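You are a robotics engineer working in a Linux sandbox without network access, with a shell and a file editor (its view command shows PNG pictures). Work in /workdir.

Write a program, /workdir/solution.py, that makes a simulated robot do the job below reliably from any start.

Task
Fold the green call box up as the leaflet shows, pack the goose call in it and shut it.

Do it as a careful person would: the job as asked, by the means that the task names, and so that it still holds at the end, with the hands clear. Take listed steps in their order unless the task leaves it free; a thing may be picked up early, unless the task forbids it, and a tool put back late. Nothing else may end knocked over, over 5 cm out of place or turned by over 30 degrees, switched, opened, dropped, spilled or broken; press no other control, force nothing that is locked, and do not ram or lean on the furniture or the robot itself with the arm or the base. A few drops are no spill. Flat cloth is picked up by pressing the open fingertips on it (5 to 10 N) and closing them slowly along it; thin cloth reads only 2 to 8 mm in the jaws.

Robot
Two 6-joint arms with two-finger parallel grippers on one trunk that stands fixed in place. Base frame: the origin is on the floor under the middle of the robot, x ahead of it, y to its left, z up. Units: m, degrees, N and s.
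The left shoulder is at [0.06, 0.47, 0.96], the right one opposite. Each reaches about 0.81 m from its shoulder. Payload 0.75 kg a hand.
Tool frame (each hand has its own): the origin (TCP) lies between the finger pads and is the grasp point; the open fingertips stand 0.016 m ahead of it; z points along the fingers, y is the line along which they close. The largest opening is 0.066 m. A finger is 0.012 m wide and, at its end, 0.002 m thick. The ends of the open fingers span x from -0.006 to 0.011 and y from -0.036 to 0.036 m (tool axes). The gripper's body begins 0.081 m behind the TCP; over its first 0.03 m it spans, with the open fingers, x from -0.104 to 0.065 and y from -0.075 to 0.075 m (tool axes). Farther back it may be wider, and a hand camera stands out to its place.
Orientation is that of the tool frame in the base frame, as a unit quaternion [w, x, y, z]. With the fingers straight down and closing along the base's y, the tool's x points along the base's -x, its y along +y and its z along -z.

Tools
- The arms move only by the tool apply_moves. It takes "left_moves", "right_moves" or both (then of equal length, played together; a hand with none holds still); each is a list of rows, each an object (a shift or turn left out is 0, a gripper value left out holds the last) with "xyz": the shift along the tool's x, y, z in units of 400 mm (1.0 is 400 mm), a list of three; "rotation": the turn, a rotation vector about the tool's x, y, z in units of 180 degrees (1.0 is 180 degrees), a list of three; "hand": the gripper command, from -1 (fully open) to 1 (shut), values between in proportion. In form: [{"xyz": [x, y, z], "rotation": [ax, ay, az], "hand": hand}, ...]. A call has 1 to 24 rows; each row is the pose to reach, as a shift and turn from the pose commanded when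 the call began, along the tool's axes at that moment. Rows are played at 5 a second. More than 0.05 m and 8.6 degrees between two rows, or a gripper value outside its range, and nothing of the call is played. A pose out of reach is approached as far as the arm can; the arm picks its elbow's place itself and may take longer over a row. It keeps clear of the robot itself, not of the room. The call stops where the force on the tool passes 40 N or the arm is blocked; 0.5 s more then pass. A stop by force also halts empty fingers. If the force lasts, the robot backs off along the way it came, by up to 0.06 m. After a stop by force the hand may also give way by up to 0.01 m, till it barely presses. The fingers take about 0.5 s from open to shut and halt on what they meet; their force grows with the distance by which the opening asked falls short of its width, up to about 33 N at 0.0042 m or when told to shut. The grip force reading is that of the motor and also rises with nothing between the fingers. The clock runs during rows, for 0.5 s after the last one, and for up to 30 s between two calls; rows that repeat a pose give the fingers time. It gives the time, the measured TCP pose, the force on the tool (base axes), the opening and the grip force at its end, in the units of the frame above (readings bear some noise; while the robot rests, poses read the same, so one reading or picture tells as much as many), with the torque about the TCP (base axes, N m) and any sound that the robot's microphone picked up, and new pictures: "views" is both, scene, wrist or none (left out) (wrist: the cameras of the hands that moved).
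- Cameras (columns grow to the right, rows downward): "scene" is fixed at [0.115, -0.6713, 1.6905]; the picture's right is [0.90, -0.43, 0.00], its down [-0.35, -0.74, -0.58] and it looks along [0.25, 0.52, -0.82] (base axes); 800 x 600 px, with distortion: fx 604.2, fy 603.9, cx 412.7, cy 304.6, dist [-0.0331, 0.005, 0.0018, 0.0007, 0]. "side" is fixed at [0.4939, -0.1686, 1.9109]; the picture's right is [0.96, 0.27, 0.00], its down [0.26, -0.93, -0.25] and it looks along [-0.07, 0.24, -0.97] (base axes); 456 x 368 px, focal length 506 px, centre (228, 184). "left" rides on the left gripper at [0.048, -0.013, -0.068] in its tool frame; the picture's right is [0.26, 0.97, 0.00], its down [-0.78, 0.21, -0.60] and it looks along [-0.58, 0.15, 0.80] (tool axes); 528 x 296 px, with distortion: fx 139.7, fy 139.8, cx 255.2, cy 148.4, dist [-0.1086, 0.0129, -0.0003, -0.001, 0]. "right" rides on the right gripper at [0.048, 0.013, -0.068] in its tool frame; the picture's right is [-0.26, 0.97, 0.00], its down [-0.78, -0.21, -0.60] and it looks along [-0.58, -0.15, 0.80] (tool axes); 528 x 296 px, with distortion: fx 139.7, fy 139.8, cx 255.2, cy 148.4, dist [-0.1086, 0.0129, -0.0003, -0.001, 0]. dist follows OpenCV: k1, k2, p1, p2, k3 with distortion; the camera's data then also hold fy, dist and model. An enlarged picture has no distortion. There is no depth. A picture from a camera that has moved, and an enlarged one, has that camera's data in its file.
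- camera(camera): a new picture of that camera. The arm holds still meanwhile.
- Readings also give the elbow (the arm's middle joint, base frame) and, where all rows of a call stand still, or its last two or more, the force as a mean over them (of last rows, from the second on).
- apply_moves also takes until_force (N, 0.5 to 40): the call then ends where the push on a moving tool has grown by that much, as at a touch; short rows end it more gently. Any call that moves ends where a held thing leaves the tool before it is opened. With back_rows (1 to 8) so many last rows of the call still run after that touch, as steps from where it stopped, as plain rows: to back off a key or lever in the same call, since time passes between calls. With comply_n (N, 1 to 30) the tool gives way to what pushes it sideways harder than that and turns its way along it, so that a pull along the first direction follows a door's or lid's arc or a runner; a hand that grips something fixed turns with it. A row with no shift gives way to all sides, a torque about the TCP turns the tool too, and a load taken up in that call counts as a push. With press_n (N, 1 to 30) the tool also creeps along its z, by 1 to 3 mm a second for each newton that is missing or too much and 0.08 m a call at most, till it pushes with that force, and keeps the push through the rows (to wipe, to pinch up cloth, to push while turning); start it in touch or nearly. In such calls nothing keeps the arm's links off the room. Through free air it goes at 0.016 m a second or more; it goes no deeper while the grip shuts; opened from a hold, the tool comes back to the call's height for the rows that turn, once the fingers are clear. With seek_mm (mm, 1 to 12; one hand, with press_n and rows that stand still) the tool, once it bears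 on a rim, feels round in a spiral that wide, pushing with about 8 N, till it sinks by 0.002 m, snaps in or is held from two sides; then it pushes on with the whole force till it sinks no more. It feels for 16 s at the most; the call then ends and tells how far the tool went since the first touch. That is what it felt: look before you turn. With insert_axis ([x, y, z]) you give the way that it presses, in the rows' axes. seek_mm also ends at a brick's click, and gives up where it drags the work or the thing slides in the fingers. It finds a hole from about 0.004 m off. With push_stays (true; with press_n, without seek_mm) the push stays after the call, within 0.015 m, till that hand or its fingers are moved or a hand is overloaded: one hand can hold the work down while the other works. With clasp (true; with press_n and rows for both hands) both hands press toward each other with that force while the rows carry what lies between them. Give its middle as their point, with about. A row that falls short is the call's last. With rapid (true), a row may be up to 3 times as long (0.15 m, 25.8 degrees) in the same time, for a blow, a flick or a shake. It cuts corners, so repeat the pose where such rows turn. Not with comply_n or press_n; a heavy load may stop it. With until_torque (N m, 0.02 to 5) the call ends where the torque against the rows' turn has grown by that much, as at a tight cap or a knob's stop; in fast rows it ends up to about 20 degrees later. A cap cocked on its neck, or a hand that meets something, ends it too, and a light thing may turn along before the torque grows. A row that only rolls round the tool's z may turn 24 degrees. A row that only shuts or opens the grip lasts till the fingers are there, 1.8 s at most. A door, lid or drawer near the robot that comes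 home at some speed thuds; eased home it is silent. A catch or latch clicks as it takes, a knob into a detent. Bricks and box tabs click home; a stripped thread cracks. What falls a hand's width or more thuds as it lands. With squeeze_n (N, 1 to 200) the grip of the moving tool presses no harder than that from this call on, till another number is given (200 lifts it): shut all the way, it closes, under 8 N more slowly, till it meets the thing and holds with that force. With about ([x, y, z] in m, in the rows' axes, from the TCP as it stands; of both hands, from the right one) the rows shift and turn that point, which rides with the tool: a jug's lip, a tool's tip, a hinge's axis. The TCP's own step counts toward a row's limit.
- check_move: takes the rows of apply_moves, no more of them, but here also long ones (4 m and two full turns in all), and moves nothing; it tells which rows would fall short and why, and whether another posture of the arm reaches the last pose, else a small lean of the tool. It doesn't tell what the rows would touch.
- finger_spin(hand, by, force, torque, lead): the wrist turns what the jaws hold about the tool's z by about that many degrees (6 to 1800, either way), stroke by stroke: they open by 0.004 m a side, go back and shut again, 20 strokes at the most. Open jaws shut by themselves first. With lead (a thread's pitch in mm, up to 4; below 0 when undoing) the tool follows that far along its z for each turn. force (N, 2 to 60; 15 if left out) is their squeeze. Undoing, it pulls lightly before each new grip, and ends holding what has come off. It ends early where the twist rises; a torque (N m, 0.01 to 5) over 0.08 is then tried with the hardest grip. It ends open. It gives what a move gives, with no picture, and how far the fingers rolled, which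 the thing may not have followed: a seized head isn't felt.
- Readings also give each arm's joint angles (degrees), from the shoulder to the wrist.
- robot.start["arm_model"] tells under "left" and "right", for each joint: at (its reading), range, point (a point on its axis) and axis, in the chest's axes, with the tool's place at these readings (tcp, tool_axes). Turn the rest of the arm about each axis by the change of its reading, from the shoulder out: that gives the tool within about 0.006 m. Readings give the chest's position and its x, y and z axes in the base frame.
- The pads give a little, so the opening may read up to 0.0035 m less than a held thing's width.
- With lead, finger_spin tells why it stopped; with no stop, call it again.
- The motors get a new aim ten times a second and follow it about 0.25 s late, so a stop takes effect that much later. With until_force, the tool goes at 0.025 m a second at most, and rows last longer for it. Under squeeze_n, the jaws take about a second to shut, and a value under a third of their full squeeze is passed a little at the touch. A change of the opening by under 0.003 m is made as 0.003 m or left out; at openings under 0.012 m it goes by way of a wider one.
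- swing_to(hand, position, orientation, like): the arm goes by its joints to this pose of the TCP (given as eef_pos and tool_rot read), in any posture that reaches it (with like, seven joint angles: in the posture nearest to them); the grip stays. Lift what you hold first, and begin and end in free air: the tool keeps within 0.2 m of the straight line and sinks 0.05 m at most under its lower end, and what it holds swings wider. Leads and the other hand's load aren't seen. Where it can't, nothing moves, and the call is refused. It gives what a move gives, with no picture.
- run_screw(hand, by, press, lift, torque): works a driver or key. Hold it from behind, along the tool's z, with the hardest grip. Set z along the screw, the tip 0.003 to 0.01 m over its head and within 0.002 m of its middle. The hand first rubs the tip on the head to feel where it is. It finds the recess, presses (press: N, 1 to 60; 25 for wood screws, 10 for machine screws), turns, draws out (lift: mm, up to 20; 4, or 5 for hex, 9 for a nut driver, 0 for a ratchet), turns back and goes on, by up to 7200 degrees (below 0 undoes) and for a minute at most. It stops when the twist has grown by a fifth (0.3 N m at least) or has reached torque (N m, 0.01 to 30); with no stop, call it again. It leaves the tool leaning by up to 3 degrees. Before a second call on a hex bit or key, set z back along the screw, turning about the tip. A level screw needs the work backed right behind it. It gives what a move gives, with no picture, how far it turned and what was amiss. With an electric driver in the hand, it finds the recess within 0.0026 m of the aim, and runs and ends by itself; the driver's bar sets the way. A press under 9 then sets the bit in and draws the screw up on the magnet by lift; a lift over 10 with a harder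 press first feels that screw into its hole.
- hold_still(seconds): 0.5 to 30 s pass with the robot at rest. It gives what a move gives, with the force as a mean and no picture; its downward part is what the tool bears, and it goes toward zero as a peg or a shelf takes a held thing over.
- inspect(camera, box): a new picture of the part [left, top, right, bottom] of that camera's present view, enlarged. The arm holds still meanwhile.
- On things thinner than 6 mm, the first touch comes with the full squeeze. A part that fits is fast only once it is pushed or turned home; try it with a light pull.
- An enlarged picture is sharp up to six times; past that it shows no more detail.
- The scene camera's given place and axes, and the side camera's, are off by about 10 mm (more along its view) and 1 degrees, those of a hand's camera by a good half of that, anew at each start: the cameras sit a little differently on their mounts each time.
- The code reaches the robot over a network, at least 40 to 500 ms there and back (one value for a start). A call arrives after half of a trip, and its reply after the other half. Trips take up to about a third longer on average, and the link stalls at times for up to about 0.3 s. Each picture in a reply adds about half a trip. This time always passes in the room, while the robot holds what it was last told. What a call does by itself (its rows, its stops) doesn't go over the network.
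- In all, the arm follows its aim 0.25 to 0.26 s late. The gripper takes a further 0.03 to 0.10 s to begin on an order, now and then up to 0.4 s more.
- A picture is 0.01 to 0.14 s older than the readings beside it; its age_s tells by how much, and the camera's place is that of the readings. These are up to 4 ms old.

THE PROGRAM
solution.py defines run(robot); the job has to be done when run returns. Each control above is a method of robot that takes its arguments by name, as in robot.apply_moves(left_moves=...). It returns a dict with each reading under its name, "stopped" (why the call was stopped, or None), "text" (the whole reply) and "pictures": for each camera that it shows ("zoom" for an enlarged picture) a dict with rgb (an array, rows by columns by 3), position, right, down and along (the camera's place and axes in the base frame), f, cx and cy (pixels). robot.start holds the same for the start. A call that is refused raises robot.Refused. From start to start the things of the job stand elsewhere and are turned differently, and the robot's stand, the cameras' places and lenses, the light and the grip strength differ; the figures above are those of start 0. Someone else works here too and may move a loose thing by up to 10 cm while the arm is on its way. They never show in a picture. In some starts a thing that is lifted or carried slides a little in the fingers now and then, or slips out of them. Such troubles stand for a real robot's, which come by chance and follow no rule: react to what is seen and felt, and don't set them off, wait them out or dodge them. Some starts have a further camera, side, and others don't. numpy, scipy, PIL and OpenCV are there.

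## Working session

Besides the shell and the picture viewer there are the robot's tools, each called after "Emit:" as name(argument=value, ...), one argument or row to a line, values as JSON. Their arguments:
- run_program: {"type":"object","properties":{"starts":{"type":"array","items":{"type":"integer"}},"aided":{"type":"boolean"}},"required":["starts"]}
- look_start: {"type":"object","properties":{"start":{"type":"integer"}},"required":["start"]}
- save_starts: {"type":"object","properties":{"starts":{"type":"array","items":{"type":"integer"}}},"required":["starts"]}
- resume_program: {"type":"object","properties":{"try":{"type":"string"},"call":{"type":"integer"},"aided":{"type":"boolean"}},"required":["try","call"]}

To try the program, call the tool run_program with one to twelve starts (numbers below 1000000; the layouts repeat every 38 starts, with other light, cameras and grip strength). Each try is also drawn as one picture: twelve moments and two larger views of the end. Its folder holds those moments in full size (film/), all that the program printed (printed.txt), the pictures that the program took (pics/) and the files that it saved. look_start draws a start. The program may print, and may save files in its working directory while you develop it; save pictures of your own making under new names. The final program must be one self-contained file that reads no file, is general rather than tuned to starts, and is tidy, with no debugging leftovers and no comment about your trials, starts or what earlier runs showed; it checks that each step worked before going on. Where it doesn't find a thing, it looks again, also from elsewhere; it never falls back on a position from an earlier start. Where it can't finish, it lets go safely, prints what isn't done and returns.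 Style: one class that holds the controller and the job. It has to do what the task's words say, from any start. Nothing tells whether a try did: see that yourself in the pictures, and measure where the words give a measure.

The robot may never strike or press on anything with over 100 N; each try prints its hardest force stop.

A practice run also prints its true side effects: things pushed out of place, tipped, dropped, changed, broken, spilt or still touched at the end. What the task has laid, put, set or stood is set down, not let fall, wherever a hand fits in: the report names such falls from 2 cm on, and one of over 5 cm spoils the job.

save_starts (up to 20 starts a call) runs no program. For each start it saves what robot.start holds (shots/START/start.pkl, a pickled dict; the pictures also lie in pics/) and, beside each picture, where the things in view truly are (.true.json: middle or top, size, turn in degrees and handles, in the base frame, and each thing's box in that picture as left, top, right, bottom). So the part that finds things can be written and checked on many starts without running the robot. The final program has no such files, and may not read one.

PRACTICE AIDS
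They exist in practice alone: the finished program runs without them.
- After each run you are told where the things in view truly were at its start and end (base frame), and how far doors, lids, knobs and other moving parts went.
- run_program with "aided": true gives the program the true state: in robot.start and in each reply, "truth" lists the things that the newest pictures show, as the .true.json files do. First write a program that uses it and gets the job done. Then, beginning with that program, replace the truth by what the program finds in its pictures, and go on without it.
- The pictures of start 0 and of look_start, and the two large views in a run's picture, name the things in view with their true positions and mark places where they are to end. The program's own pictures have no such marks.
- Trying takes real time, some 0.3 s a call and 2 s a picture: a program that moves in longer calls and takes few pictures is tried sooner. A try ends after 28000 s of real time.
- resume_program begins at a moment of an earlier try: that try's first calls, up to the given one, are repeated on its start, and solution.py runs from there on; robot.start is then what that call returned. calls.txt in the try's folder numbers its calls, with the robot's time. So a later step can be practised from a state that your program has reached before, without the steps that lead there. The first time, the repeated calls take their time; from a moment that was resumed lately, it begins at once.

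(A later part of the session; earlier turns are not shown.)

Emit:
run_program(
  starts=[86,87,88,89,90,91,92,93,94,95,96,97],
  aided=true,
)

```text
start 86: the program ran to its end; ended at 833 s after 350 calls; force stops 1, the hardest at 40 N; side effects: none; picture: runs/080_start86/film.png
truly, at the start (base frame, m): green call box middle [0.337, 0.061, 0.741], turned -69.0 degrees; goose call middle [0.384, -0.362, 0.756], turned 85.0 degrees; green call box inside top [0.341, 0.063, 0.743], turned -69.0 degrees; green call box right inner wall middle [0.406, -0.122, 0.741], turned to -0.0 degrees (shut 90.0, open 0.0); green call box right wall top middle [0.394, -0.091, 0.741], turned to -0.0 degrees (shut 90.0, open 0.0); green call box right front ear middle [0.303, -0.077, 0.741], turned to -0.0 degrees (shut 90.0, open 0.0); green call box right outer wall middle [0.382, -0.059, 0.741], turned to -0.0 degrees (shut 90.0, open 0.0); green call box right back ear middle [0.454, -0.02, 0.741], turned to 0.0 degrees (shut 90.0, open 0.0); green call box front wall middle [0.26, 0.033, 0.741], turned to 0.0 degrees (shut 90.0, open 0.0); green call box left front ear middle [0.22, 0.143, 0.741], turned to -0.0 degrees (shut 90.0, open 0.0); green call box left outer wall middle [0.291, 0.182, 0.741], turned to -0.0 degrees (shut 90.0, open 0.0); green call box left wall top middle [0.279, 0.214, 0.741], turned to -0.0 degrees (shut 90.0, open 0.0); green call box back wall middle [0.414, 0.09, 0.741], turned to -0.0 degrees (shut 90.0, open 0.0); green call box left back ear middle [0.371, 0.2, 0.741], turned to 0.0 degrees (shut 90.0, open 0.0); green call box right lid wing middle [0.527, 0.016, 0.741], turned to 0.0 degrees (shut 90.0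, open 0.0); green call box left inner wall middle [0.268, 0.245, 0.741], turned to -0.0 degrees (shut 90.0, open 0.0)
truly, at the end (base frame, m): green call box middle [0.357, 0.017, 0.741], turned -88.0 degrees; goose call middle [0.363, 0.007, 0.759], turned 91.0 degrees; green call box inside top [0.361, 0.017, 0.743], turned -88.0 degrees; green call box right wall top middle [0.361, -0.078, 0.802], turned to 92.6 degrees (shut 90.0, open 0.0); green call box left wall top middle [0.353, 0.112, 0.802], turned to 91.9 degrees (shut 90.0, open 0.0); green call box left outer wall middle [0.353, 0.115, 0.772], turned to 89.6 degrees (shut 90.0, open 0.0); green call box right outer wall middle [0.361, -0.081, 0.772], turned to 89.6 degrees (shut 90.0, open 0.0); green call box right front ear middle [0.332, -0.079, 0.771], turned to 89.5 degrees (shut 90.0, open 0.0); green call box right inner wall middle [0.361, -0.074, 0.773], turned to 86.7 degrees (shut 90.0, open 0.0); green call box left inner wall middle [0.353, 0.108, 0.773], turned to 87.4 degrees (shut 90.0, open 0.0); green call box left lid wing middle [0.355, 0.102, 0.778], turned to 95.0 degrees (shut 90.0, open 0.0); green call box left front ear middle [0.324, 0.111, 0.771], turned to 89.4 degrees (shut 90.0, open 0.0); green call box right lid wing middle [0.362, -0.068, 0.778], turned to 95.8 degrees (shut 90.0, open 0.0); green call box right back ear middle [0.39, -0.077, 0.77], turned to 89.5 degrees (shut 90.0, open 0.0); green call box lid middle [0.358, 0.017, 0.8], turned to 91.5 degrees (shut 90.0, open 0.0); green call box front wall middle [0.305, 0.015, 0.772], turned to 89.2 degrees (shut 90.0, open 0.0)
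truly, parts that move: green call box right inner wall turns from 90 (shut) to 0 (open) degrees: -0 at the start, -0 to 109.3 on the way, 86.7 at the end; green call box right wall top turns from 90 (shut) to 0 (open) degrees: -0 at the start, -0.1 to 98.7 on the way, 92.6 at the end; green call box right front ear turns from 90 (shut) to 0 (open) degrees: -0 at the start, -26.2 to 172 on the way, 89.5 at the end; green call box right outer wall turns from 90 (shut) to 0 (open) degrees: -0 at the start, -0 to 90.6 on the way, 89.6 at the end; green call box right back ear turns from 90 (shut) to 0 (open) degrees: 0 at the start, -40 to 161.9 on the way, 89.5 at the end; green call box front wall turns from 90 (shut) to 0 (open) degrees: 0 at the start, 0 to 147.4 on the way, 89.2 at the end; green call box left front ear turns from 90 (shut) to 0 (open) degrees: -0 at the start, -26.2 to 172 on the way, 89.4 at the end; green call box left outer wall turns from 90 (shut) to 0 (open) degrees: -0 at the start, -0 to 90.8 on the way, 89.6 at the end
The box is folded, packed and shut.

start 87: the program ran to its end; ended at 630 s after 316 calls; force stops 0; side effects: none; picture: runs/080_start87/film.png
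truly, at the start (base frame, m): green call box middle [0.317, 0.086, 0.741], turned -76.0 degrees; goose call middle [0.582, -0.177, 0.756], turned -105.0 degrees; green call box inside top [0.32, 0.087, 0.743], turned -76.0 degrees; green call box left back ear middle [0.367, 0.219, 0.741], turned to 0.0 degrees (shut 90.0, open 0.0); green call box back wall middle [0.396, 0.105, 0.741], turned to -0.0 degrees (shut 90.0, open 0.0); green call box left lid wing middle [0.449, 0.23, 0.741], turned to 0.0 degrees (shut 90.0, open 0.0); green call box left outer wall middle [0.286, 0.211, 0.741], turned to -0.0 degrees (shut 90.0, open 0.0); green call box lid middle [0.474, 0.124, 0.741], turned to -0.0 degrees (shut 90.0, open 0.0); green call box left wall top middle [0.278, 0.244, 0.741], turned to -0.0 degrees (shut 90.0, open 0.0); green call box left inner wall middle [0.27, 0.276, 0.741], turned to -0.0 degrees (shut 90.0, open 0.0); green call box right inner wall middle [0.363, -0.105, 0.741], turned to -0.0 degrees (shut 90.0, open 0.0); green call box right wall top middle [0.355, -0.072, 0.741], turned to -0.0 degrees (shut 90.0, open 0.0); green call box left front ear middle [0.211, 0.181, 0.741], turned to -0.0 degrees (shut 90.0, open 0.0); green call box right outer wall middle [0.347, -0.04, 0.741], turned to -0.0 degrees (shut 90.0, open 0.0); green call box right front ear middle [0.266, -0.047, 0.741], turned to -0.0 degrees (shut 90.0, open 0.0); green call box tuck flap middle [0.549, 0.142, 0.741], turned to -0.0 degrees (shut 90.0, open 0.0)
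truly, at the end (base frame, m): green call box middle [0.358, 0.016, 0.741], turned -90.0 degrees; goose call middle [0.582, -0.177, 0.756], turned -105.0 degrees; green call box inside top [0.362, 0.016, 0.743], turned -90.0 degrees; green call box left lid wing middle [0.431, 0.101, 0.853], turned to 95.8 degrees (shut 90.0, open 0.0); green call box left wall top middle [0.358, 0.111, 0.802], turned to 92.0 degrees (shut 90.0, open 0.0); green call box left outer wall middle [0.358, 0.114, 0.772], turned to 89.6 degrees (shut 90.0, open 0.0); green call box left front ear middle [0.329, 0.111, 0.771], turned to 89.7 degrees (shut 90.0, open 0.0); green call box left inner wall middle [0.358, 0.107, 0.773], turned to 87.3 degrees (shut 90.0, open 0.0); green call box left back ear middle [0.387, 0.111, 0.771], turned to 89.4 degrees (shut 90.0, open 0.0); green call box right wall top middle [0.358, -0.079, 0.802], turned to 92.6 degrees (shut 90.0, open 0.0); green call box right lid wing middle [0.431, -0.069, 0.853], turned to 95.7 degrees (shut 90.0, open 0.0); green call box right outer wall middle [0.358, -0.083, 0.772], turned to 89.6 degrees (shut 90.0, open 0.0); green call box right front ear middle [0.329, -0.079, 0.771], turned to 89.7 degrees (shut 90.0, open 0.0); green call box right inner wall middle [0.358, -0.075, 0.773], turned to 86.7 degrees (shut 90.0, open 0.0); green call box right back ear middle [0.387, -0.079, 0.771], turned to 89.5 degrees (shut 90.0, open 0.0); green call box tuck flap middle [0.475, 0.016, 0.897], turned to 63.7 degrees (shut 90.0, open 0.0)
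truly, parts that move: green call box left back ear turns from 90 (shut) to 0 (open) degrees: 0 at the start, -27.9 to 163.8 on the way, 89.4 at the end; green call box back wall turns from 90 (shut) to 0 (open) degrees: -0 at the start, -0.2 to 148.2 on the way, 89.7 at the end; green call box left lid wing turns from 90 (shut) to 0 (open) degrees: 0 at the start, 0 to 162.9 on the way, 95.8 at the end; green call box left outer wall turns from 90 (shut) to 0 (open) degrees: -0 at the start, -0 to 90.8 on the way, 89.6 at the end; green call box lid turns from 90 (shut) to 0 (open) degrees: -0 at the start, -91.5 to 54.7 on the way, -46.5 at the end; green call box left wall top turns from 90 (shut) to 0 (open) degrees: -0 at the start, -0.2 to 95.9 on the way, 92 at the end; green call box left inner wall turns from 90 (shut) to 0 (open) degrees: -0 at the start, -0.1 to 109.3 on the way, 87.3 at the end; green call box right inner wall turns from 90 (shut) to 0 (open) degrees: -0 at the start, -0.1 to 109.2 on the way, 86.7 at the end

start 88: the program ran to its end; ended at 732 s after 337 calls; force stops 1, the hardest at 40 N; side effects: none; picture: runs/080_start88/film.png
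truly, at the start (base frame, m): green call box middle [0.292, 0.061, 0.741], turned -62.0 degrees; goose call middle [0.472, -0.143, 0.756], turned -78.0 degrees; green call box inside top [0.296, 0.063, 0.743], turned -62.0 degrees; green call box right inner wall middle [0.385, -0.111, 0.741], turned to -0.0 degrees (shut 90.0, open 0.0); green call box right wall top middle [0.37, -0.082, 0.741], turned to -0.0 degrees (shut 90.0, open 0.0); green call box right front ear middle [0.277, -0.08, 0.741], turned to -0.0 degrees (shut 90.0, open 0.0); green call box right outer wall middle [0.354, -0.052, 0.741], turned to -0.0 degrees (shut 90.0, open 0.0); green call box left back ear middle [0.307, 0.203, 0.741], turned to 0.0 degrees (shut 90.0, open 0.0); green call box back wall middle [0.365, 0.1, 0.741], turned to -0.0 degrees (shut 90.0, open 0.0); green call box left outer wall middle [0.231, 0.175, 0.741], turned to -0.0 degrees (shut 90.0, open 0.0); green call box left lid wing middle [0.383, 0.235, 0.741], turned to 0.0 degrees (shut 90.0, open 0.0); green call box lid middle [0.435, 0.139, 0.741], turned to -0.0 degrees (shut 90.0, open 0.0); green call box left wall top middle [0.215, 0.205, 0.741], turned to -0.0 degrees (shut 90.0, open 0.0); green call box right back ear middle [0.419, -0.004, 0.741], turned to 0.0 degrees (shut 90.0, open 0.0); green call box left inner wall middle [0.199, 0.234, 0.741], turned to -0.0 degrees (shut 90.0, open 0.0); green call box left front ear middle [0.165, 0.126, 0.741], turned to -0.0 degrees (shut 90.0, open 0.0)
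truly, at the end (base frame, m): green call box middle [0.366, 0.015, 0.741], turned -93.0 degrees; goose call middle [0.369, 0.01, 0.759], turned -92.0 degrees; green call box inside top [0.37, 0.015, 0.743], turned -93.0 degrees; green call box right wall top middle [0.361, -0.08, 0.802], turned to 92.9 degrees (shut 90.0, open 0.0); green call box left wall top middle [0.37, 0.11, 0.802], turned to 91.6 degrees (shut 90.0, open 0.0); green call box right outer wall middle [0.361, -0.083, 0.772], turned to 89.6 degrees (shut 90.0, open 0.0); green call box left outer wall middle [0.371, 0.114, 0.772], turned to 89.6 degrees (shut 90.0, open 0.0); green call box right front ear middle [0.332, -0.078, 0.771], turned to 89.6 degrees (shut 90.0, open 0.0); green call box right inner wall middle [0.361, -0.076, 0.772], turned to 86.4 degrees (shut 90.0, open 0.0); green call box right lid wing middle [0.363, -0.069, 0.778], turned to 96.9 degrees (shut 90.0, open 0.0); green call box left inner wall middle [0.37, 0.106, 0.773], turned to 87.7 degrees (shut 90.0, open 0.0); green call box right back ear middle [0.39, -0.081, 0.77], turned to 89.6 degrees (shut 90.0, open 0.0); green call box left lid wing middle [0.371, 0.099, 0.778], turned to 97.5 degrees (shut 90.0, open 0.0); green call box left back ear middle [0.399, 0.109, 0.77], turned to 89.5 degrees (shut 90.0, open 0.0); green call box lid middle [0.366, 0.015, 0.8], turned to 91.5 degrees (shut 90.0, open 0.0); green call box front wall middle [0.314, 0.018, 0.772], turned to 89.2 degrees (shut 90.0, open 0.0)
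truly, parts that move: green call box right inner wall turns from 90 (shut) to 0 (open) degrees: -0 at the start, -0.1 to 108.4 on the way, 86.4 at the end; green call box right wall top turns from 90 (shut) to 0 (open) degrees: -0 at the start, -0.1 to 98.9 on the way, 92.9 at the end; green call box right front ear turns from 90 (shut) to 0 (open) degrees: -0 at the start, -27.8 to 172 on the way, 89.6 at the end; green call box right outer wall turns from 90 (shut) to 0 (open) degrees: -0 at the start, -0 to 90.6 on the way, 89.6 at the end; green call box left back ear turns from 90 (shut) to 0 (open) degrees: 0 at the start, -37.1 to 163 on the way, 89.5 at the end; green call box back wall turns from 90 (shut) to 0 (open) degrees: -0 at the start, -0.5 to 150.3 on the way, 90.7 at the end; green call box left outer wall turns from 90 (shut) to 0 (open) degrees: -0 at the start, -0 to 90.8 on the way, 89.6 at the end; green call box left lid wing turns from 90 (shut) to 0 (open) degrees: 0 at the start, -0.9 to 166.4 on the way, 97.5 at the end
The box is folded, packed and shut.

start 89: the program ran to its end; ended at 756 s after 347 calls; force stops 0; side effects: none; picture: runs/080_start89/film.png
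truly, at the start (base frame, m): green call box middle [0.351, 0.12, 0.741], turned -97.0 degrees; goose call middle [0.479, -0.119, 0.756], turned -165.0 degrees; green call box inside top [0.355, 0.119, 0.743], turned -97.0 degrees; green call box left outer wall middle [0.367, 0.248, 0.741], turned to -0.0 degrees (shut 90.0, open 0.0); green call box left wall top middle [0.371, 0.281, 0.741], turned to -0.0 degrees (shut 90.0, open 0.0); green call box left front ear middle [0.286, 0.246, 0.741], turned to -0.0 degrees (shut 90.0, open 0.0); green call box right inner wall middle [0.326, -0.074, 0.741], turned to -0.0 degrees (shut 90.0, open 0.0); green call box left back ear middle [0.445, 0.226, 0.741], turned to 0.0 degrees (shut 90.0, open 0.0); green call box left inner wall middle [0.375, 0.314, 0.741], turned to -0.0 degrees (shut 90.0, open 0.0); green call box right wall top middle [0.33, -0.042, 0.741], turned to -0.0 degrees (shut 90.0, open 0.0); green call box front wall middle [0.27, 0.13, 0.741], turned to -0.0 degrees (shut 90.0, open 0.0); green call box right outer wall middle [0.335, -0.008, 0.741], turned to -0.0 degrees (shut 90.0, open 0.0); green call box back wall middle [0.432, 0.109, 0.741], turned to -0.0 degrees (shut 90.0, open 0.0); green call box right back ear middle [0.416, -0.007, 0.741], turned to 0.0 degrees (shut 90.0, open 0.0); green call box right front ear middle [0.256, 0.013, 0.741], turned to -0.0 degrees (shut 90.0, open 0.0); green call box left lid wing middle [0.526, 0.208, 0.741], turned to 0.0 degrees (shut 90.0, open 0.0)
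truly, at the end (base frame, m): green call box middle [0.358, 0.018, 0.741], turned -89.0 degrees; goose call middle [0.362, 0.014, 0.759], turned -89.0 degrees; green call box inside top [0.362, 0.018, 0.743], turned -89.0 degrees; green call box right wall top middle [0.359, -0.078, 0.802], turned to 93.9 degrees (shut 90.0, open 0.0); green call box left wall top middle [0.356, 0.113, 0.802], turned to 91.5 degrees (shut 90.0, open 0.0); green call box right outer wall middle [0.359, -0.081, 0.772], turned to 89.6 degrees (shut 90.0, open 0.0); green call box right front ear middle [0.329, -0.078, 0.771], turned to 89.8 degrees (shut 90.0, open 0.0); green call box left outer wall middle [0.356, 0.116, 0.772], turned to 89.6 degrees (shut 90.0, open 0.0); green call box right inner wall middle [0.359, -0.074, 0.772], turned to 85.4 degrees (shut 90.0, open 0.0); green call box right lid wing middle [0.36, -0.067, 0.778], turned to 95.8 degrees (shut 90.0, open 0.0); green call box left front ear middle [0.327, 0.112, 0.771], turned to 89.5 degrees (shut 90.0, open 0.0); green call box left lid wing middle [0.358, 0.103, 0.778], turned to 93.5 degrees (shut 90.0, open 0.0); green call box left inner wall middle [0.356, 0.109, 0.773], turned to 87.8 degrees (shut 90.0, open 0.0); green call box right back ear middle [0.387, -0.077, 0.77], turned to 90.0 degrees (shut 90.0, open 0.0); green call box left back ear middle [0.385, 0.113, 0.77], turned to 89.5 degrees (shut 90.0, open 0.0); green call box lid middle [0.358, 0.018, 0.8], turned to 91.5 degrees (shut 90.0, open 0.0)
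truly, parts that move: green call box left outer wall turns from 90 (shut) to 0 (open) degrees: -0 at the start, -0.9 to 90.8 on the way, 89.6 at the end; green call box left wall top turns from 90 (shut) to 0 (open) degrees: -0 at the start, -0.1 to 97.8 on the way, 91.5 at the end; green call box left front ear turns from 90 (shut) to 0 (open) degrees: -0 at the start, -28.6 to 172 on the way, 89.5 at the end; green call box right inner wall turns from 90 (shut) to 0 (open) degrees: -0 at the start, -0 to 107.7 on the way, 85.4 at the end; green call box left back ear turns from 90 (shut) to 0 (open) degrees: 0 at the start, -27.8 to 162.6 on the way, 89.5 at the end; green call box left inner wall turns from 90 (shut) to 0 (open) degrees: -0 at the start, -0 to 108.4 on the way, 87.8 at the end; green call box right wall top turns from 90 (shut) to 0 (open) degrees: -0 at the start, -0 to 98.8 on the way, 93.9 at the end; green call box front wall turns from 90 (shut) to 0 (open) degrees: -0 at the start, -0.1 to 148.7 on the way, 89.2 at the end
The box is folded, packed and shut.

start 90: the program ran to its end; ended at 752 s after 350 calls; force stops 0; side effects: none; picture: runs/080_start90/film.png
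truly, at the start (base frame, m): green call box middle [0.331, 0.033, 0.741], turned -73.0 degrees; goose call middle [0.357, -0.281, 0.756], turned -60.0 degrees; green call box inside top [0.335, 0.034, 0.743], turned -73.0 degrees; green call box right inner wall middle [0.39, -0.154, 0.741], turned to -0.0 degrees (shut 90.0, open 0.0); green call box right wall top middle [0.38, -0.122, 0.741], turned to -0.0 degrees (shut 90.0, open 0.0); green call box right outer wall middle [0.37, -0.09, 0.741], turned to -0.0 degrees (shut 90.0, open 0.0); green call box right front ear middle [0.289, -0.103, 0.741], turned to -0.0 degrees (shut 90.0, open 0.0); green call box right back ear middle [0.443, -0.055, 0.741], turned to 0.0 degrees (shut 90.0, open 0.0); green call box left outer wall middle [0.292, 0.156, 0.741], turned to -0.0 degrees (shut 90.0, open 0.0); green call box left front ear middle [0.219, 0.121, 0.741], turned to -0.0 degrees (shut 90.0, open 0.0); green call box left wall top middle [0.282, 0.189, 0.741], turned to -0.0 degrees (shut 90.0, open 0.0); green call box front wall middle [0.253, 0.009, 0.741], turned to 0.0 degrees (shut 90.0, open 0.0); green call box left back ear middle [0.373, 0.169, 0.741], turned to 0.0 degrees (shut 90.0, open 0.0); green call box left inner wall middle [0.272, 0.22, 0.741], turned to -0.0 degrees (shut 90.0, open 0.0); green call box right lid wing middle [0.519, -0.022, 0.741], turned to 0.0 degrees (shut 90.0, open 0.0); green call box back wall middle [0.409, 0.058, 0.741], turned to -0.0 degrees (shut 90.0, open 0.0)
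truly, at the end (base frame, m): green call box middle [0.295, -0.171, 0.741], turned -79.0 degrees; goose call middle [0.264, -0.162, 0.759], turned -80.0 degrees; green call box inside top [0.299, -0.171, 0.743], turned -79.0 degrees; green call box right wall top middle [0.313, -0.265, 0.803], turned to 84.0 degrees (shut 90.0, open 0.0); green call box right outer wall middle [0.314, -0.268, 0.772], turned to 89.6 degrees (shut 90.0, open 0.0); green call box right inner wall middle [0.312, -0.261, 0.774], turned to 95.3 degrees (shut 90.0, open 0.0); green call box right lid wing middle [0.313, -0.254, 0.778], turned to 95.9 degrees (shut 90.0, open 0.0); green call box right back ear middle [0.341, -0.26, 0.77], turned to 89.8 degrees (shut 90.0, open 0.0); green call box right front ear middle [0.284, -0.27, 0.771], turned to 89.8 degrees (shut 90.0, open 0.0); green call box lid middle [0.296, -0.171, 0.8], turned to 91.3 degrees (shut 90.0, open 0.0); green call box back wall middle [0.345, -0.162, 0.772], turned to 91.1 degrees (shut 90.0, open 0.0); green call box tuck flap middle [0.247, -0.181, 0.771], turned to 88.2 degrees (shut 90.0, open 0.0); green call box front wall middle [0.244, -0.181, 0.772], turned to 89.3 degrees (shut 90.0, open 0.0); green call box left wall top middle [0.278, -0.078, 0.802], turned to 91.4 degrees (shut 90.0, open 0.0); green call box left lid wing middle [0.281, -0.088, 0.778], turned to 95.2 degrees (shut 90.0, open 0.0); green call box left inner wall middle [0.278, -0.082, 0.773], turned to 87.9 degrees (shut 90.0, open 0.0)
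truly, parts that move: green call box right inner wall turns from 90 (shut) to 0 (open) degrees: -0 at the start, -0.1 to 107.7 on the way, 95.3 at the end; green call box right wall top turns from 90 (shut) to 0 (open) degrees: -0 at the start, -0.1 to 98.7 on the way, 84 at the end; green call box right outer wall turns from 90 (shut) to 0 (open) degrees: -0 at the start, -0 to 90.6 on the way, 89.6 at the end; green call box right front ear turns from 90 (shut) to 0 (open) degrees: -0 at the start, -30.7 to 172 on the way, 89.8 at the end; green call box right back ear turns from 90 (shut) to 0 (open) degrees: 0 at the start, -26.9 to 163.4 on the way, 89.8 at the end; green call box left outer wall turns from 90 (shut) to 0 (open) degrees: -0 at the start, -0 to 90.8 on the way, 89.5 at the end; green call box left front ear turns from 90 (shut) to 0 (open) degrees: -0 at the start, -30.7 to 172 on the way, 89.5 at the end; green call box left wall top turns from 90 (shut) to 0 (open) degrees: -0 at the start, -0.1 to 94.1 on the way, 91.4 at the end
Not done: shut the lid (the box is not to be seen in a shape that is known).

start 91: the program ran to its end; ended at 765 s after 343 calls; force stops 0; side effects: none; picture: runs/080_start91/film.png
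truly, at the start (base frame, m): green call box middle [0.23, 0.05, 0.741], turned -93.0 degrees; goose call middle [0.315, -0.258, 0.756], turned -122.0 degrees; green call box inside top [0.234, 0.05, 0.743], turned -93.0 degrees; green call box back wall middle [0.312, 0.046, 0.741], turned to -0.0 degrees (shut 90.0, open 0.0); green call box lid middle [0.393, 0.042, 0.741], turned to -0.0 degrees (shut 90.0, open 0.0); green call box left back ear middle [0.316, 0.163, 0.741], turned to 0.0 degrees (shut 90.0, open 0.0); green call box left lid wing middle [0.398, 0.151, 0.741], turned to 0.0 degrees (shut 90.0, open 0.0); green call box tuck flap middle [0.469, 0.039, 0.741], turned to -0.0 degrees (shut 90.0, open 0.0); green call box left outer wall middle [0.236, 0.179, 0.741], turned to -0.0 degrees (shut 90.0, open 0.0); green call box right lid wing middle [0.388, -0.067, 0.741], turned to 0.0 degrees (shut 90.0, open 0.0); green call box right back ear middle [0.305, -0.071, 0.741], turned to 0.0 degrees (shut 90.0, open 0.0); green call box left wall top middle [0.238, 0.212, 0.741], turned to -0.0 degrees (shut 90.0, open 0.0); green call box right inner wall middle [0.221, -0.146, 0.741], turned to -0.0 degrees (shut 90.0, open 0.0); green call box left inner wall middle [0.239, 0.245, 0.741], turned to -0.0 degrees (shut 90.0, open 0.0); green call box right wall top middle [0.223, -0.113, 0.741], turned to -0.0 degrees (shut 90.0, open 0.0); green call box front wall middle [0.149, 0.054, 0.741], turned to 0.0 degrees (shut 90.0, open 0.0)
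truly, at the end (base frame, m): green call box middle [0.36, 0.018, 0.741], turned -89.0 degrees; goose call middle [0.362, 0.01, 0.759], turned -88.0 degrees; green call box inside top [0.364, 0.018, 0.743], turned -89.0 degrees; green call box right wall top middle [0.362, -0.078, 0.802], turned to 93.9 degrees (shut 90.0, open 0.0); green call box left wall top middle [0.358, 0.113, 0.802], turned to 92.1 degrees (shut 90.0, open 0.0); green call box right outer wall middle [0.362, -0.081, 0.772], turned to 89.6 degrees (shut 90.0, open 0.0); green call box left outer wall middle [0.358, 0.116, 0.772], turned to 89.6 degrees (shut 90.0, open 0.0); green call box right inner wall middle [0.362, -0.074, 0.772], turned to 85.4 degrees (shut 90.0, open 0.0); green call box right lid wing middle [0.363, -0.067, 0.778], turned to 95.9 degrees (shut 90.0, open 0.0); green call box left lid wing middle [0.36, 0.104, 0.778], turned to 91.6 degrees (shut 90.0, open 0.0); green call box left inner wall middle [0.358, 0.109, 0.773], turned to 87.2 degrees (shut 90.0, open 0.0); green call box right back ear middle [0.391, -0.077, 0.77], turned to 90.0 degrees (shut 90.0, open 0.0); green call box left back ear middle [0.386, 0.113, 0.77], turned to 89.5 degrees (shut 90.0, open 0.0); green call box lid middle [0.36, 0.018, 0.8], turned to 91.5 degrees (shut 90.0, open 0.0); green call box front wall middle [0.308, 0.016, 0.772], turned to 89.2 degrees (shut 90.0, open 0.0); green call box tuck flap middle [0.311, 0.016, 0.771], turned to 88.1 degrees (shut 90.0, open 0.0)
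truly, parts that move: green call box back wall turns from 90 (shut) to 0 (open) degrees: -0 at the start, -0.2 to 149.7 on the way, 91.2 at the end; green call box lid turns from 90 (shut) to 0 (open) degrees: -0 at the start, -90.8 to 91.5 on the way, 91.5 at the end; green call box left back ear turns from 90 (shut) to 0 (open) degrees: 0 at the start, -34.6 to 163.9 on the way, 89.5 at the end; green call box left lid wing turns from 90 (shut) to 0 (open) degrees: 0 at the start, -1.2 to 160.9 on the way, 91.6 at the end; green call box tuck flap turns from 90 (shut) to 0 (open) degrees: -0 at the start, -1.1 to 125.5 on the way, 88.1 at the end; green call box left outer wall turns from 90 (shut) to 0 (open) degrees: -0 at the start, -0 to 90.8 on the way, 89.6 at the end; green call box right lid wing turns from 90 (shut) to 0 (open) degrees: 0 at the start, -1 to 163.8 on the way, 95.9 at the end; green call box right back ear turns from 90 (shut) to 0 (open) degrees: 0 at the start, -34.6 to 162.2 on the way, 90 at the end
The box is folded, packed and shut.

start 92: the program ran to its end; ended at 804 s after 342 calls; force stops 1, the hardest at 40 N; side effects: none; picture: runs/080_start92/film.png
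truly, at the start (base frame, m): green call box middle [0.281, 0.174, 0.741], turned -103.0 degrees; goose call middle [0.433, -0.027, 0.756], turned 57.0 degrees; green call box inside top [0.285, 0.173, 0.743], turned -103.0 degrees; green call box right back ear middle [0.334, 0.042, 0.741], turned to 0.0 degrees (shut 90.0, open 0.0); green call box right lid wing middle [0.415, 0.032, 0.741], turned to 0.0 degrees (shut 90.0, open 0.0); green call box right outer wall middle [0.252, 0.048, 0.741], turned to -0.0 degrees (shut 90.0, open 0.0); green call box right wall top middle [0.245, 0.015, 0.741], turned to -0.0 degrees (shut 90.0, open 0.0); green call box right inner wall middle [0.238, -0.017, 0.741], turned to -0.0 degrees (shut 90.0, open 0.0); green call box back wall middle [0.361, 0.156, 0.741], turned to -0.0 degrees (shut 90.0, open 0.0); green call box lid middle [0.439, 0.138, 0.741], turned to -0.0 degrees (shut 90.0, open 0.0); green call box right front ear middle [0.176, 0.077, 0.741], turned to -0.0 degrees (shut 90.0, open 0.0); green call box tuck flap middle [0.514, 0.122, 0.741], turned to -0.0 degrees (shut 90.0, open 0.0); green call box left inner wall middle [0.323, 0.365, 0.741], turned to -0.0 degrees (shut 90.0, open 0.0); green call box left wall top middle [0.316, 0.333, 0.741], turned to -0.0 degrees (shut 90.0, open 0.0); green call box left back ear middle [0.385, 0.271, 0.741], turned to 0.0 degrees (shut 90.0, open 0.0); green call box left outer wall middle [0.309, 0.3, 0.741], turned to -0.0 degrees (shut 90.0, open 0.0)
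truly, at the end (base frame, m): green call box middle [0.357, 0.014, 0.741], turned -90.0 degrees; green call box right wall top middle [0.356, -0.081, 0.802], turned to 94.0 degrees (shut 90.0, open 0.0); green call box left wall top middle [0.357, 0.109, 0.802], turned to 91.5 degrees (shut 90.0, open 0.0); green call box right outer wall middle [0.356, -0.085, 0.772], turned to 89.6 degrees (shut 90.0, open 0.0); green call box right front ear middle [0.327, -0.081, 0.771], turned to 89.6 degrees (shut 90.0, open 0.0); green call box left outer wall middle [0.357, 0.112, 0.772], turned to 89.6 degrees (shut 90.0, open 0.0); green call box right inner wall middle [0.356, -0.078, 0.772], turned to 85.3 degrees (shut 90.0, open 0.0); green call box right lid wing middle [0.358, -0.071, 0.778], turned to 96.9 degrees (shut 90.0, open 0.0); green call box left front ear middle [0.328, 0.109, 0.771], turned to 89.4 degrees (shut 90.0, open 0.0); green call box left inner wall middle [0.357, 0.105, 0.773], turned to 87.9 degrees (shut 90.0, open 0.0); green call box right back ear middle [0.385, -0.081, 0.77], turned to 90.0 degrees (shut 90.0, open 0.0); green call box left lid wing middle [0.358, 0.098, 0.778], turned to 97.5 degrees (shut 90.0, open 0.0); green call box left back ear middle [0.385, 0.109, 0.77], turned to 89.5 degrees (shut 90.0, open 0.0); green call box lid middle [0.357, 0.014, 0.8], turned to 91.5 degrees (shut 90.0, open 0.0); green call box front wall middle [0.305, 0.014, 0.772], turned to 89.2 degrees (shut 90.0, open 0.0); green call box tuck flap middle [0.308, 0.014, 0.771], turned to 88.1 degrees (shut 90.0, open 0.0)
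truly, parts that move: green call box right back ear turns from 90 (shut) to 0 (open) degrees: 0 at the start, -33.9 to 164.2 on the way, 90 at the end; green call box right lid wing turns from 90 (shut) to 0 (open) degrees: 0 at the start, -0.4 to 164.1 on the way, 96.9 at the end; green call box right outer wall turns from 90 (shut) to 0 (open) degrees: -0 at the start, -0 to 90.7 on the way, 89.6 at the end; green call box right wall top turns from 90 (shut) to 0 (open) degrees: -0 at the start, -0.2 to 98.6 on the way, 94 at the end; green call box right inner wall turns from 90 (shut) to 0 (open) degrees: -0 at the start, -0 to 106.7 on the way, 85.3 at the end; green call box back wall turns from 90 (shut) to 0 (open) degrees: -0 at the start, -0.4 to 149.6 on the way, 90.1 at the end; green call box lid turns from 90 (shut) to 0 (open) degrees: -0 at the start, -87.7 to 91.5 on the way, 91.5 at the end; green call box right front ear turns from 90 (shut) to 0 (open) degrees: -0 at the start, -27.8 to 172 on the way, 89.6 at the end
The box is folded, packed and shut.

start 93: the program ran to its end; ended at 729 s after 334 calls; force stops 0; side effects: none; picture: runs/080_start93/film.png
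truly, at the start (base frame, m): green call box middle [0.299, 0.061, 0.741], turned -113.0 degrees; goose call middle [0.377, -0.327, 0.756], turned -126.0 degrees; green call box inside top [0.303, 0.06, 0.743], turned -113.0 degrees; green call box left outer wall middle [0.349, 0.18, 0.741], turned to -0.0 degrees (shut 90.0, open 0.0); green call box left back ear middle [0.418, 0.139, 0.741], turned to 0.0 degrees (shut 90.0, open 0.0); green call box back wall middle [0.375, 0.03, 0.741], turned to -0.0 degrees (shut 90.0, open 0.0); green call box left wall top middle [0.362, 0.212, 0.741], turned to -0.0 degrees (shut 90.0, open 0.0); green call box left front ear middle [0.27, 0.201, 0.741], turned to -0.0 degrees (shut 90.0, open 0.0); green call box front wall middle [0.223, 0.093, 0.741], turned to 0.0 degrees (shut 90.0, open 0.0); green call box right lid wing middle [0.407, -0.102, 0.741], turned to 0.0 degrees (shut 90.0, open 0.0); green call box left inner wall middle [0.374, 0.242, 0.741], turned to -0.0 degrees (shut 90.0, open 0.0); green call box right back ear middle [0.328, -0.078, 0.741], turned to 0.0 degrees (shut 90.0, open 0.0); green call box right inner wall middle [0.223, -0.119, 0.741], turned to -0.0 degrees (shut 90.0, open 0.0); green call box left lid wing middle [0.491, 0.1, 0.741], turned to 0.0 degrees (shut 90.0, open 0.0); green call box lid middle [0.449, -0.001, 0.741], turned to -0.0 degrees (shut 90.0, open 0.0); green call box right wall top middle [0.236, -0.089, 0.741], turned to -0.0 degrees (shut 90.0, open 0.0)
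truly, at the end (base frame, m): green call box middle [0.354, 0.015, 0.741], turned -90.0 degrees; goose call middle [0.36, 0.01, 0.759], turned -89.0 degrees; green call box inside top [0.358, 0.015, 0.743], turned -90.0 degrees; green call box right wall top middle [0.354, -0.081, 0.802], turned to 93.4 degrees (shut 90.0, open 0.0); green call box left wall top middle [0.354, 0.11, 0.802], turned to 92.7 degrees (shut 90.0, open 0.0); green call box right outer wall middle [0.354, -0.084, 0.772], turned to 89.6 degrees (shut 90.0, open 0.0); green call box right front ear middle [0.325, -0.08, 0.771], turned to 89.8 degrees (shut 90.0, open 0.0); green call box left outer wall middle [0.354, 0.113, 0.772], turned to 89.6 degrees (shut 90.0, open 0.0); green call box right inner wall middle [0.354, -0.077, 0.772], turned to 85.9 degrees (shut 90.0, open 0.0); green call box right lid wing middle [0.356, -0.07, 0.778], turned to 95.7 degrees (shut 90.0, open 0.0); green call box left front ear middle [0.325, 0.11, 0.771], turned to 89.5 degrees (shut 90.0, open 0.0); green call box left inner wall middle [0.354, 0.106, 0.773], turned to 86.6 degrees (shut 90.0, open 0.0); green call box left lid wing middle [0.355, 0.099, 0.778], turned to 95.9 degrees (shut 90.0, open 0.0); green call box right back ear middle [0.383, -0.08, 0.77], turned to 89.7 degrees (shut 90.0, open 0.0); green call box left back ear middle [0.382, 0.11, 0.77], turned to 89.5 degrees (shut 90.0, open 0.0); green call box lid middle [0.355, 0.015, 0.8], turned to 91.5 degrees (shut 90.0, open 0.0)
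truly, parts that move: green call box left outer wall turns from 90 (shut) to 0 (open) degrees: -0 at the start, -0 to 90.8 on the way, 89.6 at the end; green call box left back ear turns from 90 (shut) to 0 (open) degrees: 0 at the start, -40 to 164.4 on the way, 89.5 at the end; green call box back wall turns from 90 (shut) to 0 (open) degrees: -0 at the start, -0.4 to 151 on the way, 90.6 at the end; green call box left wall top turns from 90 (shut) to 0 (open) degrees: -0 at the start, -0.1 to 98.4 on the way, 92.7 at the end; green call box left front ear turns from 90 (shut) to 0 (open) degrees: -0 at the start, -27.8 to 172 on the way, 89.5 at the end; green call box front wall turns from 90 (shut) to 0 (open) degrees: 0 at the start, 0 to 148.4 on the way, 89.2 at the end; green call box right lid wing turns from 90 (shut) to 0 (open) degrees: 0 at the start, 0 to 163.4 on the way, 95.7 at the end; green call box left inner wall turns from 90 (shut) to 0 (open) degrees: -0 at the start, -0.2 to 107.3 on the way, 86.6 at the end
The box is folded, packed and shut.

start 94: the program ran to its end; ended at 688 s after 333 calls; force stops 0; side effects: none; picture: runs/080_start94/film.png
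truly, at the start (base frame, m): green call box middle [0.241, 0.04, 0.741], turned -104.0 degrees; goose call middle [0.41, -0.198, 0.756], turned -129.0 degrees; green call box inside top [0.245, 0.039, 0.743], turned -104.0 degrees; green call box right lid wing middle [0.373, -0.105, 0.741], turned to 0.0 degrees (shut 90.0, open 0.0); green call box right back ear middle [0.291, -0.093, 0.741], turned to 0.0 degrees (shut 90.0, open 0.0); green call box right inner wall middle [0.195, -0.15, 0.741], turned to -0.0 degrees (shut 90.0, open 0.0); green call box right wall top middle [0.202, -0.118, 0.741], turned to -0.0 degrees (shut 90.0, open 0.0); green call box right outer wall middle [0.21, -0.085, 0.741], turned to -0.0 degrees (shut 90.0, open 0.0); green call box left outer wall middle [0.272, 0.165, 0.741], turned to -0.0 degrees (shut 90.0, open 0.0); green call box back wall middle [0.321, 0.02, 0.741], turned to -0.0 degrees (shut 90.0, open 0.0); green call box left back ear middle [0.347, 0.135, 0.741], turned to 0.0 degrees (shut 90.0, open 0.0); green call box left wall top middle [0.28, 0.198, 0.741], turned to -0.0 degrees (shut 90.0, open 0.0); green call box front wall middle [0.162, 0.059, 0.741], turned to 0.0 degrees (shut 90.0, open 0.0); green call box left front ear middle [0.191, 0.173, 0.741], turned to -0.0 degrees (shut 90.0, open 0.0); green call box lid middle [0.399, 0.001, 0.741], turned to -0.0 degrees (shut 90.0, open 0.0); green call box tuck flap middle [0.473, -0.017, 0.741], turned to -0.0 degrees (shut 90.0, open 0.0)
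truly, at the end (base frame, m): green call box middle [0.353, 0.018, 0.741], turned -89.0 degrees; goose call middle [0.357, 0.01, 0.759], turned -90.0 degrees; green call box inside top [0.357, 0.018, 0.743], turned -89.0 degrees; green call box right wall top middle [0.354, -0.077, 0.802], turned to 93.1 degrees (shut 90.0, open 0.0); green call box left wall top middle [0.351, 0.113, 0.802], turned to 92.2 degrees (shut 90.0, open 0.0); green call box right outer wall middle [0.355, -0.081, 0.772], turned to 89.6 degrees (shut 90.0, open 0.0); green call box right inner wall middle [0.354, -0.073, 0.772], turned to 86.2 degrees (shut 90.0, open 0.0); green call box right lid wing middle [0.356, -0.067, 0.778], turned to 95.8 degrees (shut 90.0, open 0.0); green call box left outer wall middle [0.351, 0.116, 0.772], turned to 89.6 degrees (shut 90.0, open 0.0); green call box left front ear middle [0.322, 0.113, 0.771], turned to 89.5 degrees (shut 90.0, open 0.0); green call box right back ear middle [0.383, -0.077, 0.77], turned to 89.8 degrees (shut 90.0, open 0.0); green call box left inner wall middle [0.352, 0.109, 0.773], turned to 87.1 degrees (shut 90.0, open 0.0); green call box left lid wing middle [0.353, 0.103, 0.778], turned to 94.5 degrees (shut 90.0, open 0.0); green call box left back ear middle [0.38, 0.114, 0.77], turned to 89.5 degrees (shut 90.0, open 0.0); green call box lid middle [0.353, 0.018, 0.8], turned to 91.5 degrees (shut 90.0, open 0.0); green call box front wall middle [0.301, 0.017, 0.772], turned to 89.2 degrees (shut 90.0, open 0.0)
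truly, parts that move: green call box right lid wing turns from 90 (shut) to 0 (open) degrees: 0 at the start, -0.7 to 164.2 on the way, 95.8 at the end; green call box right back ear turns from 90 (shut) to 0 (open) degrees: 0 at the start, -32.7 to 163.1 on the way, 89.8 at the end; green call box right inner wall turns from 90 (shut) to 0 (open) degrees: -0 at the start, -0 to 107.9 on the way, 86.2 at the end; green call box right wall top turns from 90 (shut) to 0 (open) degrees: -0 at the start, -0.1 to 98.7 on the way, 93.1 at the end; green call box right outer wall turns from 90 (shut) to 0 (open) degrees: -0 at the start, -0 to 90.6 on the way, 89.6 at the end; green call box left outer wall turns from 90 (shut) to 0 (open) degrees: -0 at the start, -0 to 90.8 on the way, 89.6 at the end; green call box back wall turns from 90 (shut) to 0 (open) degrees: -0 at the start, -0.5 to 149.3 on the way, 90.6 at the end; green call box left back ear turns from 90 (shut) to 0 (open) degrees: 0 at the start, -32.7 to 162.6 on the way, 89.5 at the end
The box is folded, packed and shut.

start 95: the program ran to its end; ended at 792 s after 338 calls; force stops 1, the hardest at 40 N; side effects: none; picture: runs/080_start95/film.png
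truly, at the start (base frame, m): green call box middle [0.374, 0.097, 0.741], turned -122.0 degrees; goose call middle [0.503, -0.171, 0.756], turned 124.0 degrees; green call box inside top [0.377, 0.095, 0.743], turned -122.0 degrees; green call box left front ear middle [0.367, 0.239, 0.741], turned to -0.0 degrees (shut 90.0, open 0.0); green call box left outer wall middle [0.442, 0.206, 0.741], turned to -0.0 degrees (shut 90.0, open 0.0); green call box left wall top middle [0.46, 0.235, 0.741], turned to -0.0 degrees (shut 90.0, open 0.0); green call box left inner wall middle [0.477, 0.263, 0.741], turned to -0.0 degrees (shut 90.0, open 0.0); green call box front wall middle [0.304, 0.14, 0.741], turned to 0.0 degrees (shut 90.0, open 0.0); green call box left back ear middle [0.504, 0.154, 0.741], turned to 0.0 degrees (shut 90.0, open 0.0); green call box back wall middle [0.443, 0.053, 0.741], turned to -0.0 degrees (shut 90.0, open 0.0); green call box right inner wall middle [0.27, -0.07, 0.741], turned to -0.0 degrees (shut 90.0, open 0.0); green call box right wall top middle [0.288, -0.042, 0.741], turned to -0.0 degrees (shut 90.0, open 0.0); green call box right outer wall middle [0.305, -0.013, 0.741], turned to -0.0 degrees (shut 90.0, open 0.0); green call box left lid wing middle [0.569, 0.104, 0.741], turned to 0.0 degrees (shut 90.0, open 0.0); green call box right back ear middle [0.38, -0.046, 0.741], turned to 0.0 degrees (shut 90.0, open 0.0); green call box right front ear middle [0.243, 0.039, 0.741], turned to -0.0 degrees (shut 90.0, open 0.0)
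truly, at the end (base frame, m): green call box middle [0.357, 0.015, 0.741], turned -90.0 degrees; goose call middle [0.363, 0.005, 0.759], turned 90.0 degrees; green call box inside top [0.361, 0.015, 0.743], turned -90.0 degrees; green call box left wall top middle [0.357, 0.111, 0.802], turned to 91.7 degrees (shut 90.0, open 0.0); green call box right wall top middle [0.357, -0.08, 0.802], turned to 92.7 degrees (shut 90.0, open 0.0); green call box left outer wall middle [0.357, 0.114, 0.772], turned to 89.6 degrees (shut 90.0, open 0.0); green call box right outer wall middle [0.357, -0.083, 0.772], turned to 89.6 degrees (shut 90.0, open 0.0); green call box right front ear middle [0.328, -0.079, 0.771], turned to 90.0 degrees (shut 90.0, open 0.0); green call box left front ear middle [0.328, 0.111, 0.771], turned to 89.5 degrees (shut 90.0, open 0.0); green call box left inner wall middle [0.357, 0.107, 0.773], turned to 87.6 degrees (shut 90.0, open 0.0); green call box right inner wall middle [0.357, -0.076, 0.773], turned to 86.6 degrees (shut 90.0, open 0.0); green call box left lid wing middle [0.359, 0.1, 0.778], turned to 95.8 degrees (shut 90.0, open 0.0); green call box right lid wing middle [0.359, -0.069, 0.778], turned to 95.7 degrees (shut 90.0, open 0.0); green call box left back ear middle [0.386, 0.111, 0.77], turned to 89.5 degrees (shut 90.0, open 0.0); green call box right back ear middle [0.386, -0.079, 0.77], turned to 90.0 degrees (shut 90.0, open 0.0); green call box lid middle [0.358, 0.015, 0.8], turned to 91.5 degrees (shut 90.0, open 0.0)
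truly, parts that move: green call box left front ear turns from 90 (shut) to 0 (open) degrees: -0 at the start, -27.8 to 172 on the way, 89.5 at the end; green call box left outer wall turns from 90 (shut) to 0 (open) degrees: -0 at the start, -0 to 90.7 on the way, 89.6 at the end; green call box left wall top turns from 90 (shut) to 0 (open) degrees: -0 at the start, -0.2 to 98.6 on the way, 91.7 at the end; green call box left inner wall turns from 90 (shut) to 0 (open) degrees: -0 at the start, -0.1 to 108.8 on the way, 87.6 at the end; green call box front wall turns from 90 (shut) to 0 (open) degrees: 0 at the start, 0 to 148.4 on the way, 89.2 at the end; green call box left back ear turns from 90 (shut) to 0 (open) degrees: 0 at the start, -45.7 to 165.9 on the way, 89.5 at the end; green call box back wall turns from 90 (shut) to 0 (open) degrees: -0 at the start, -0.3 to 152.5 on the way, 90.6 at the end; green call box right inner wall turns from 90 (shut) to 0 (open) degrees: -0 at the start, -0.1 to 109.3 on the way, 86.6 at the end
The box is folded, packed and shut.

start 96: the program ran to its end; ended at 718 s after 334 calls; force stops 0; side effects: none; picture: runs/080_start96/film.png
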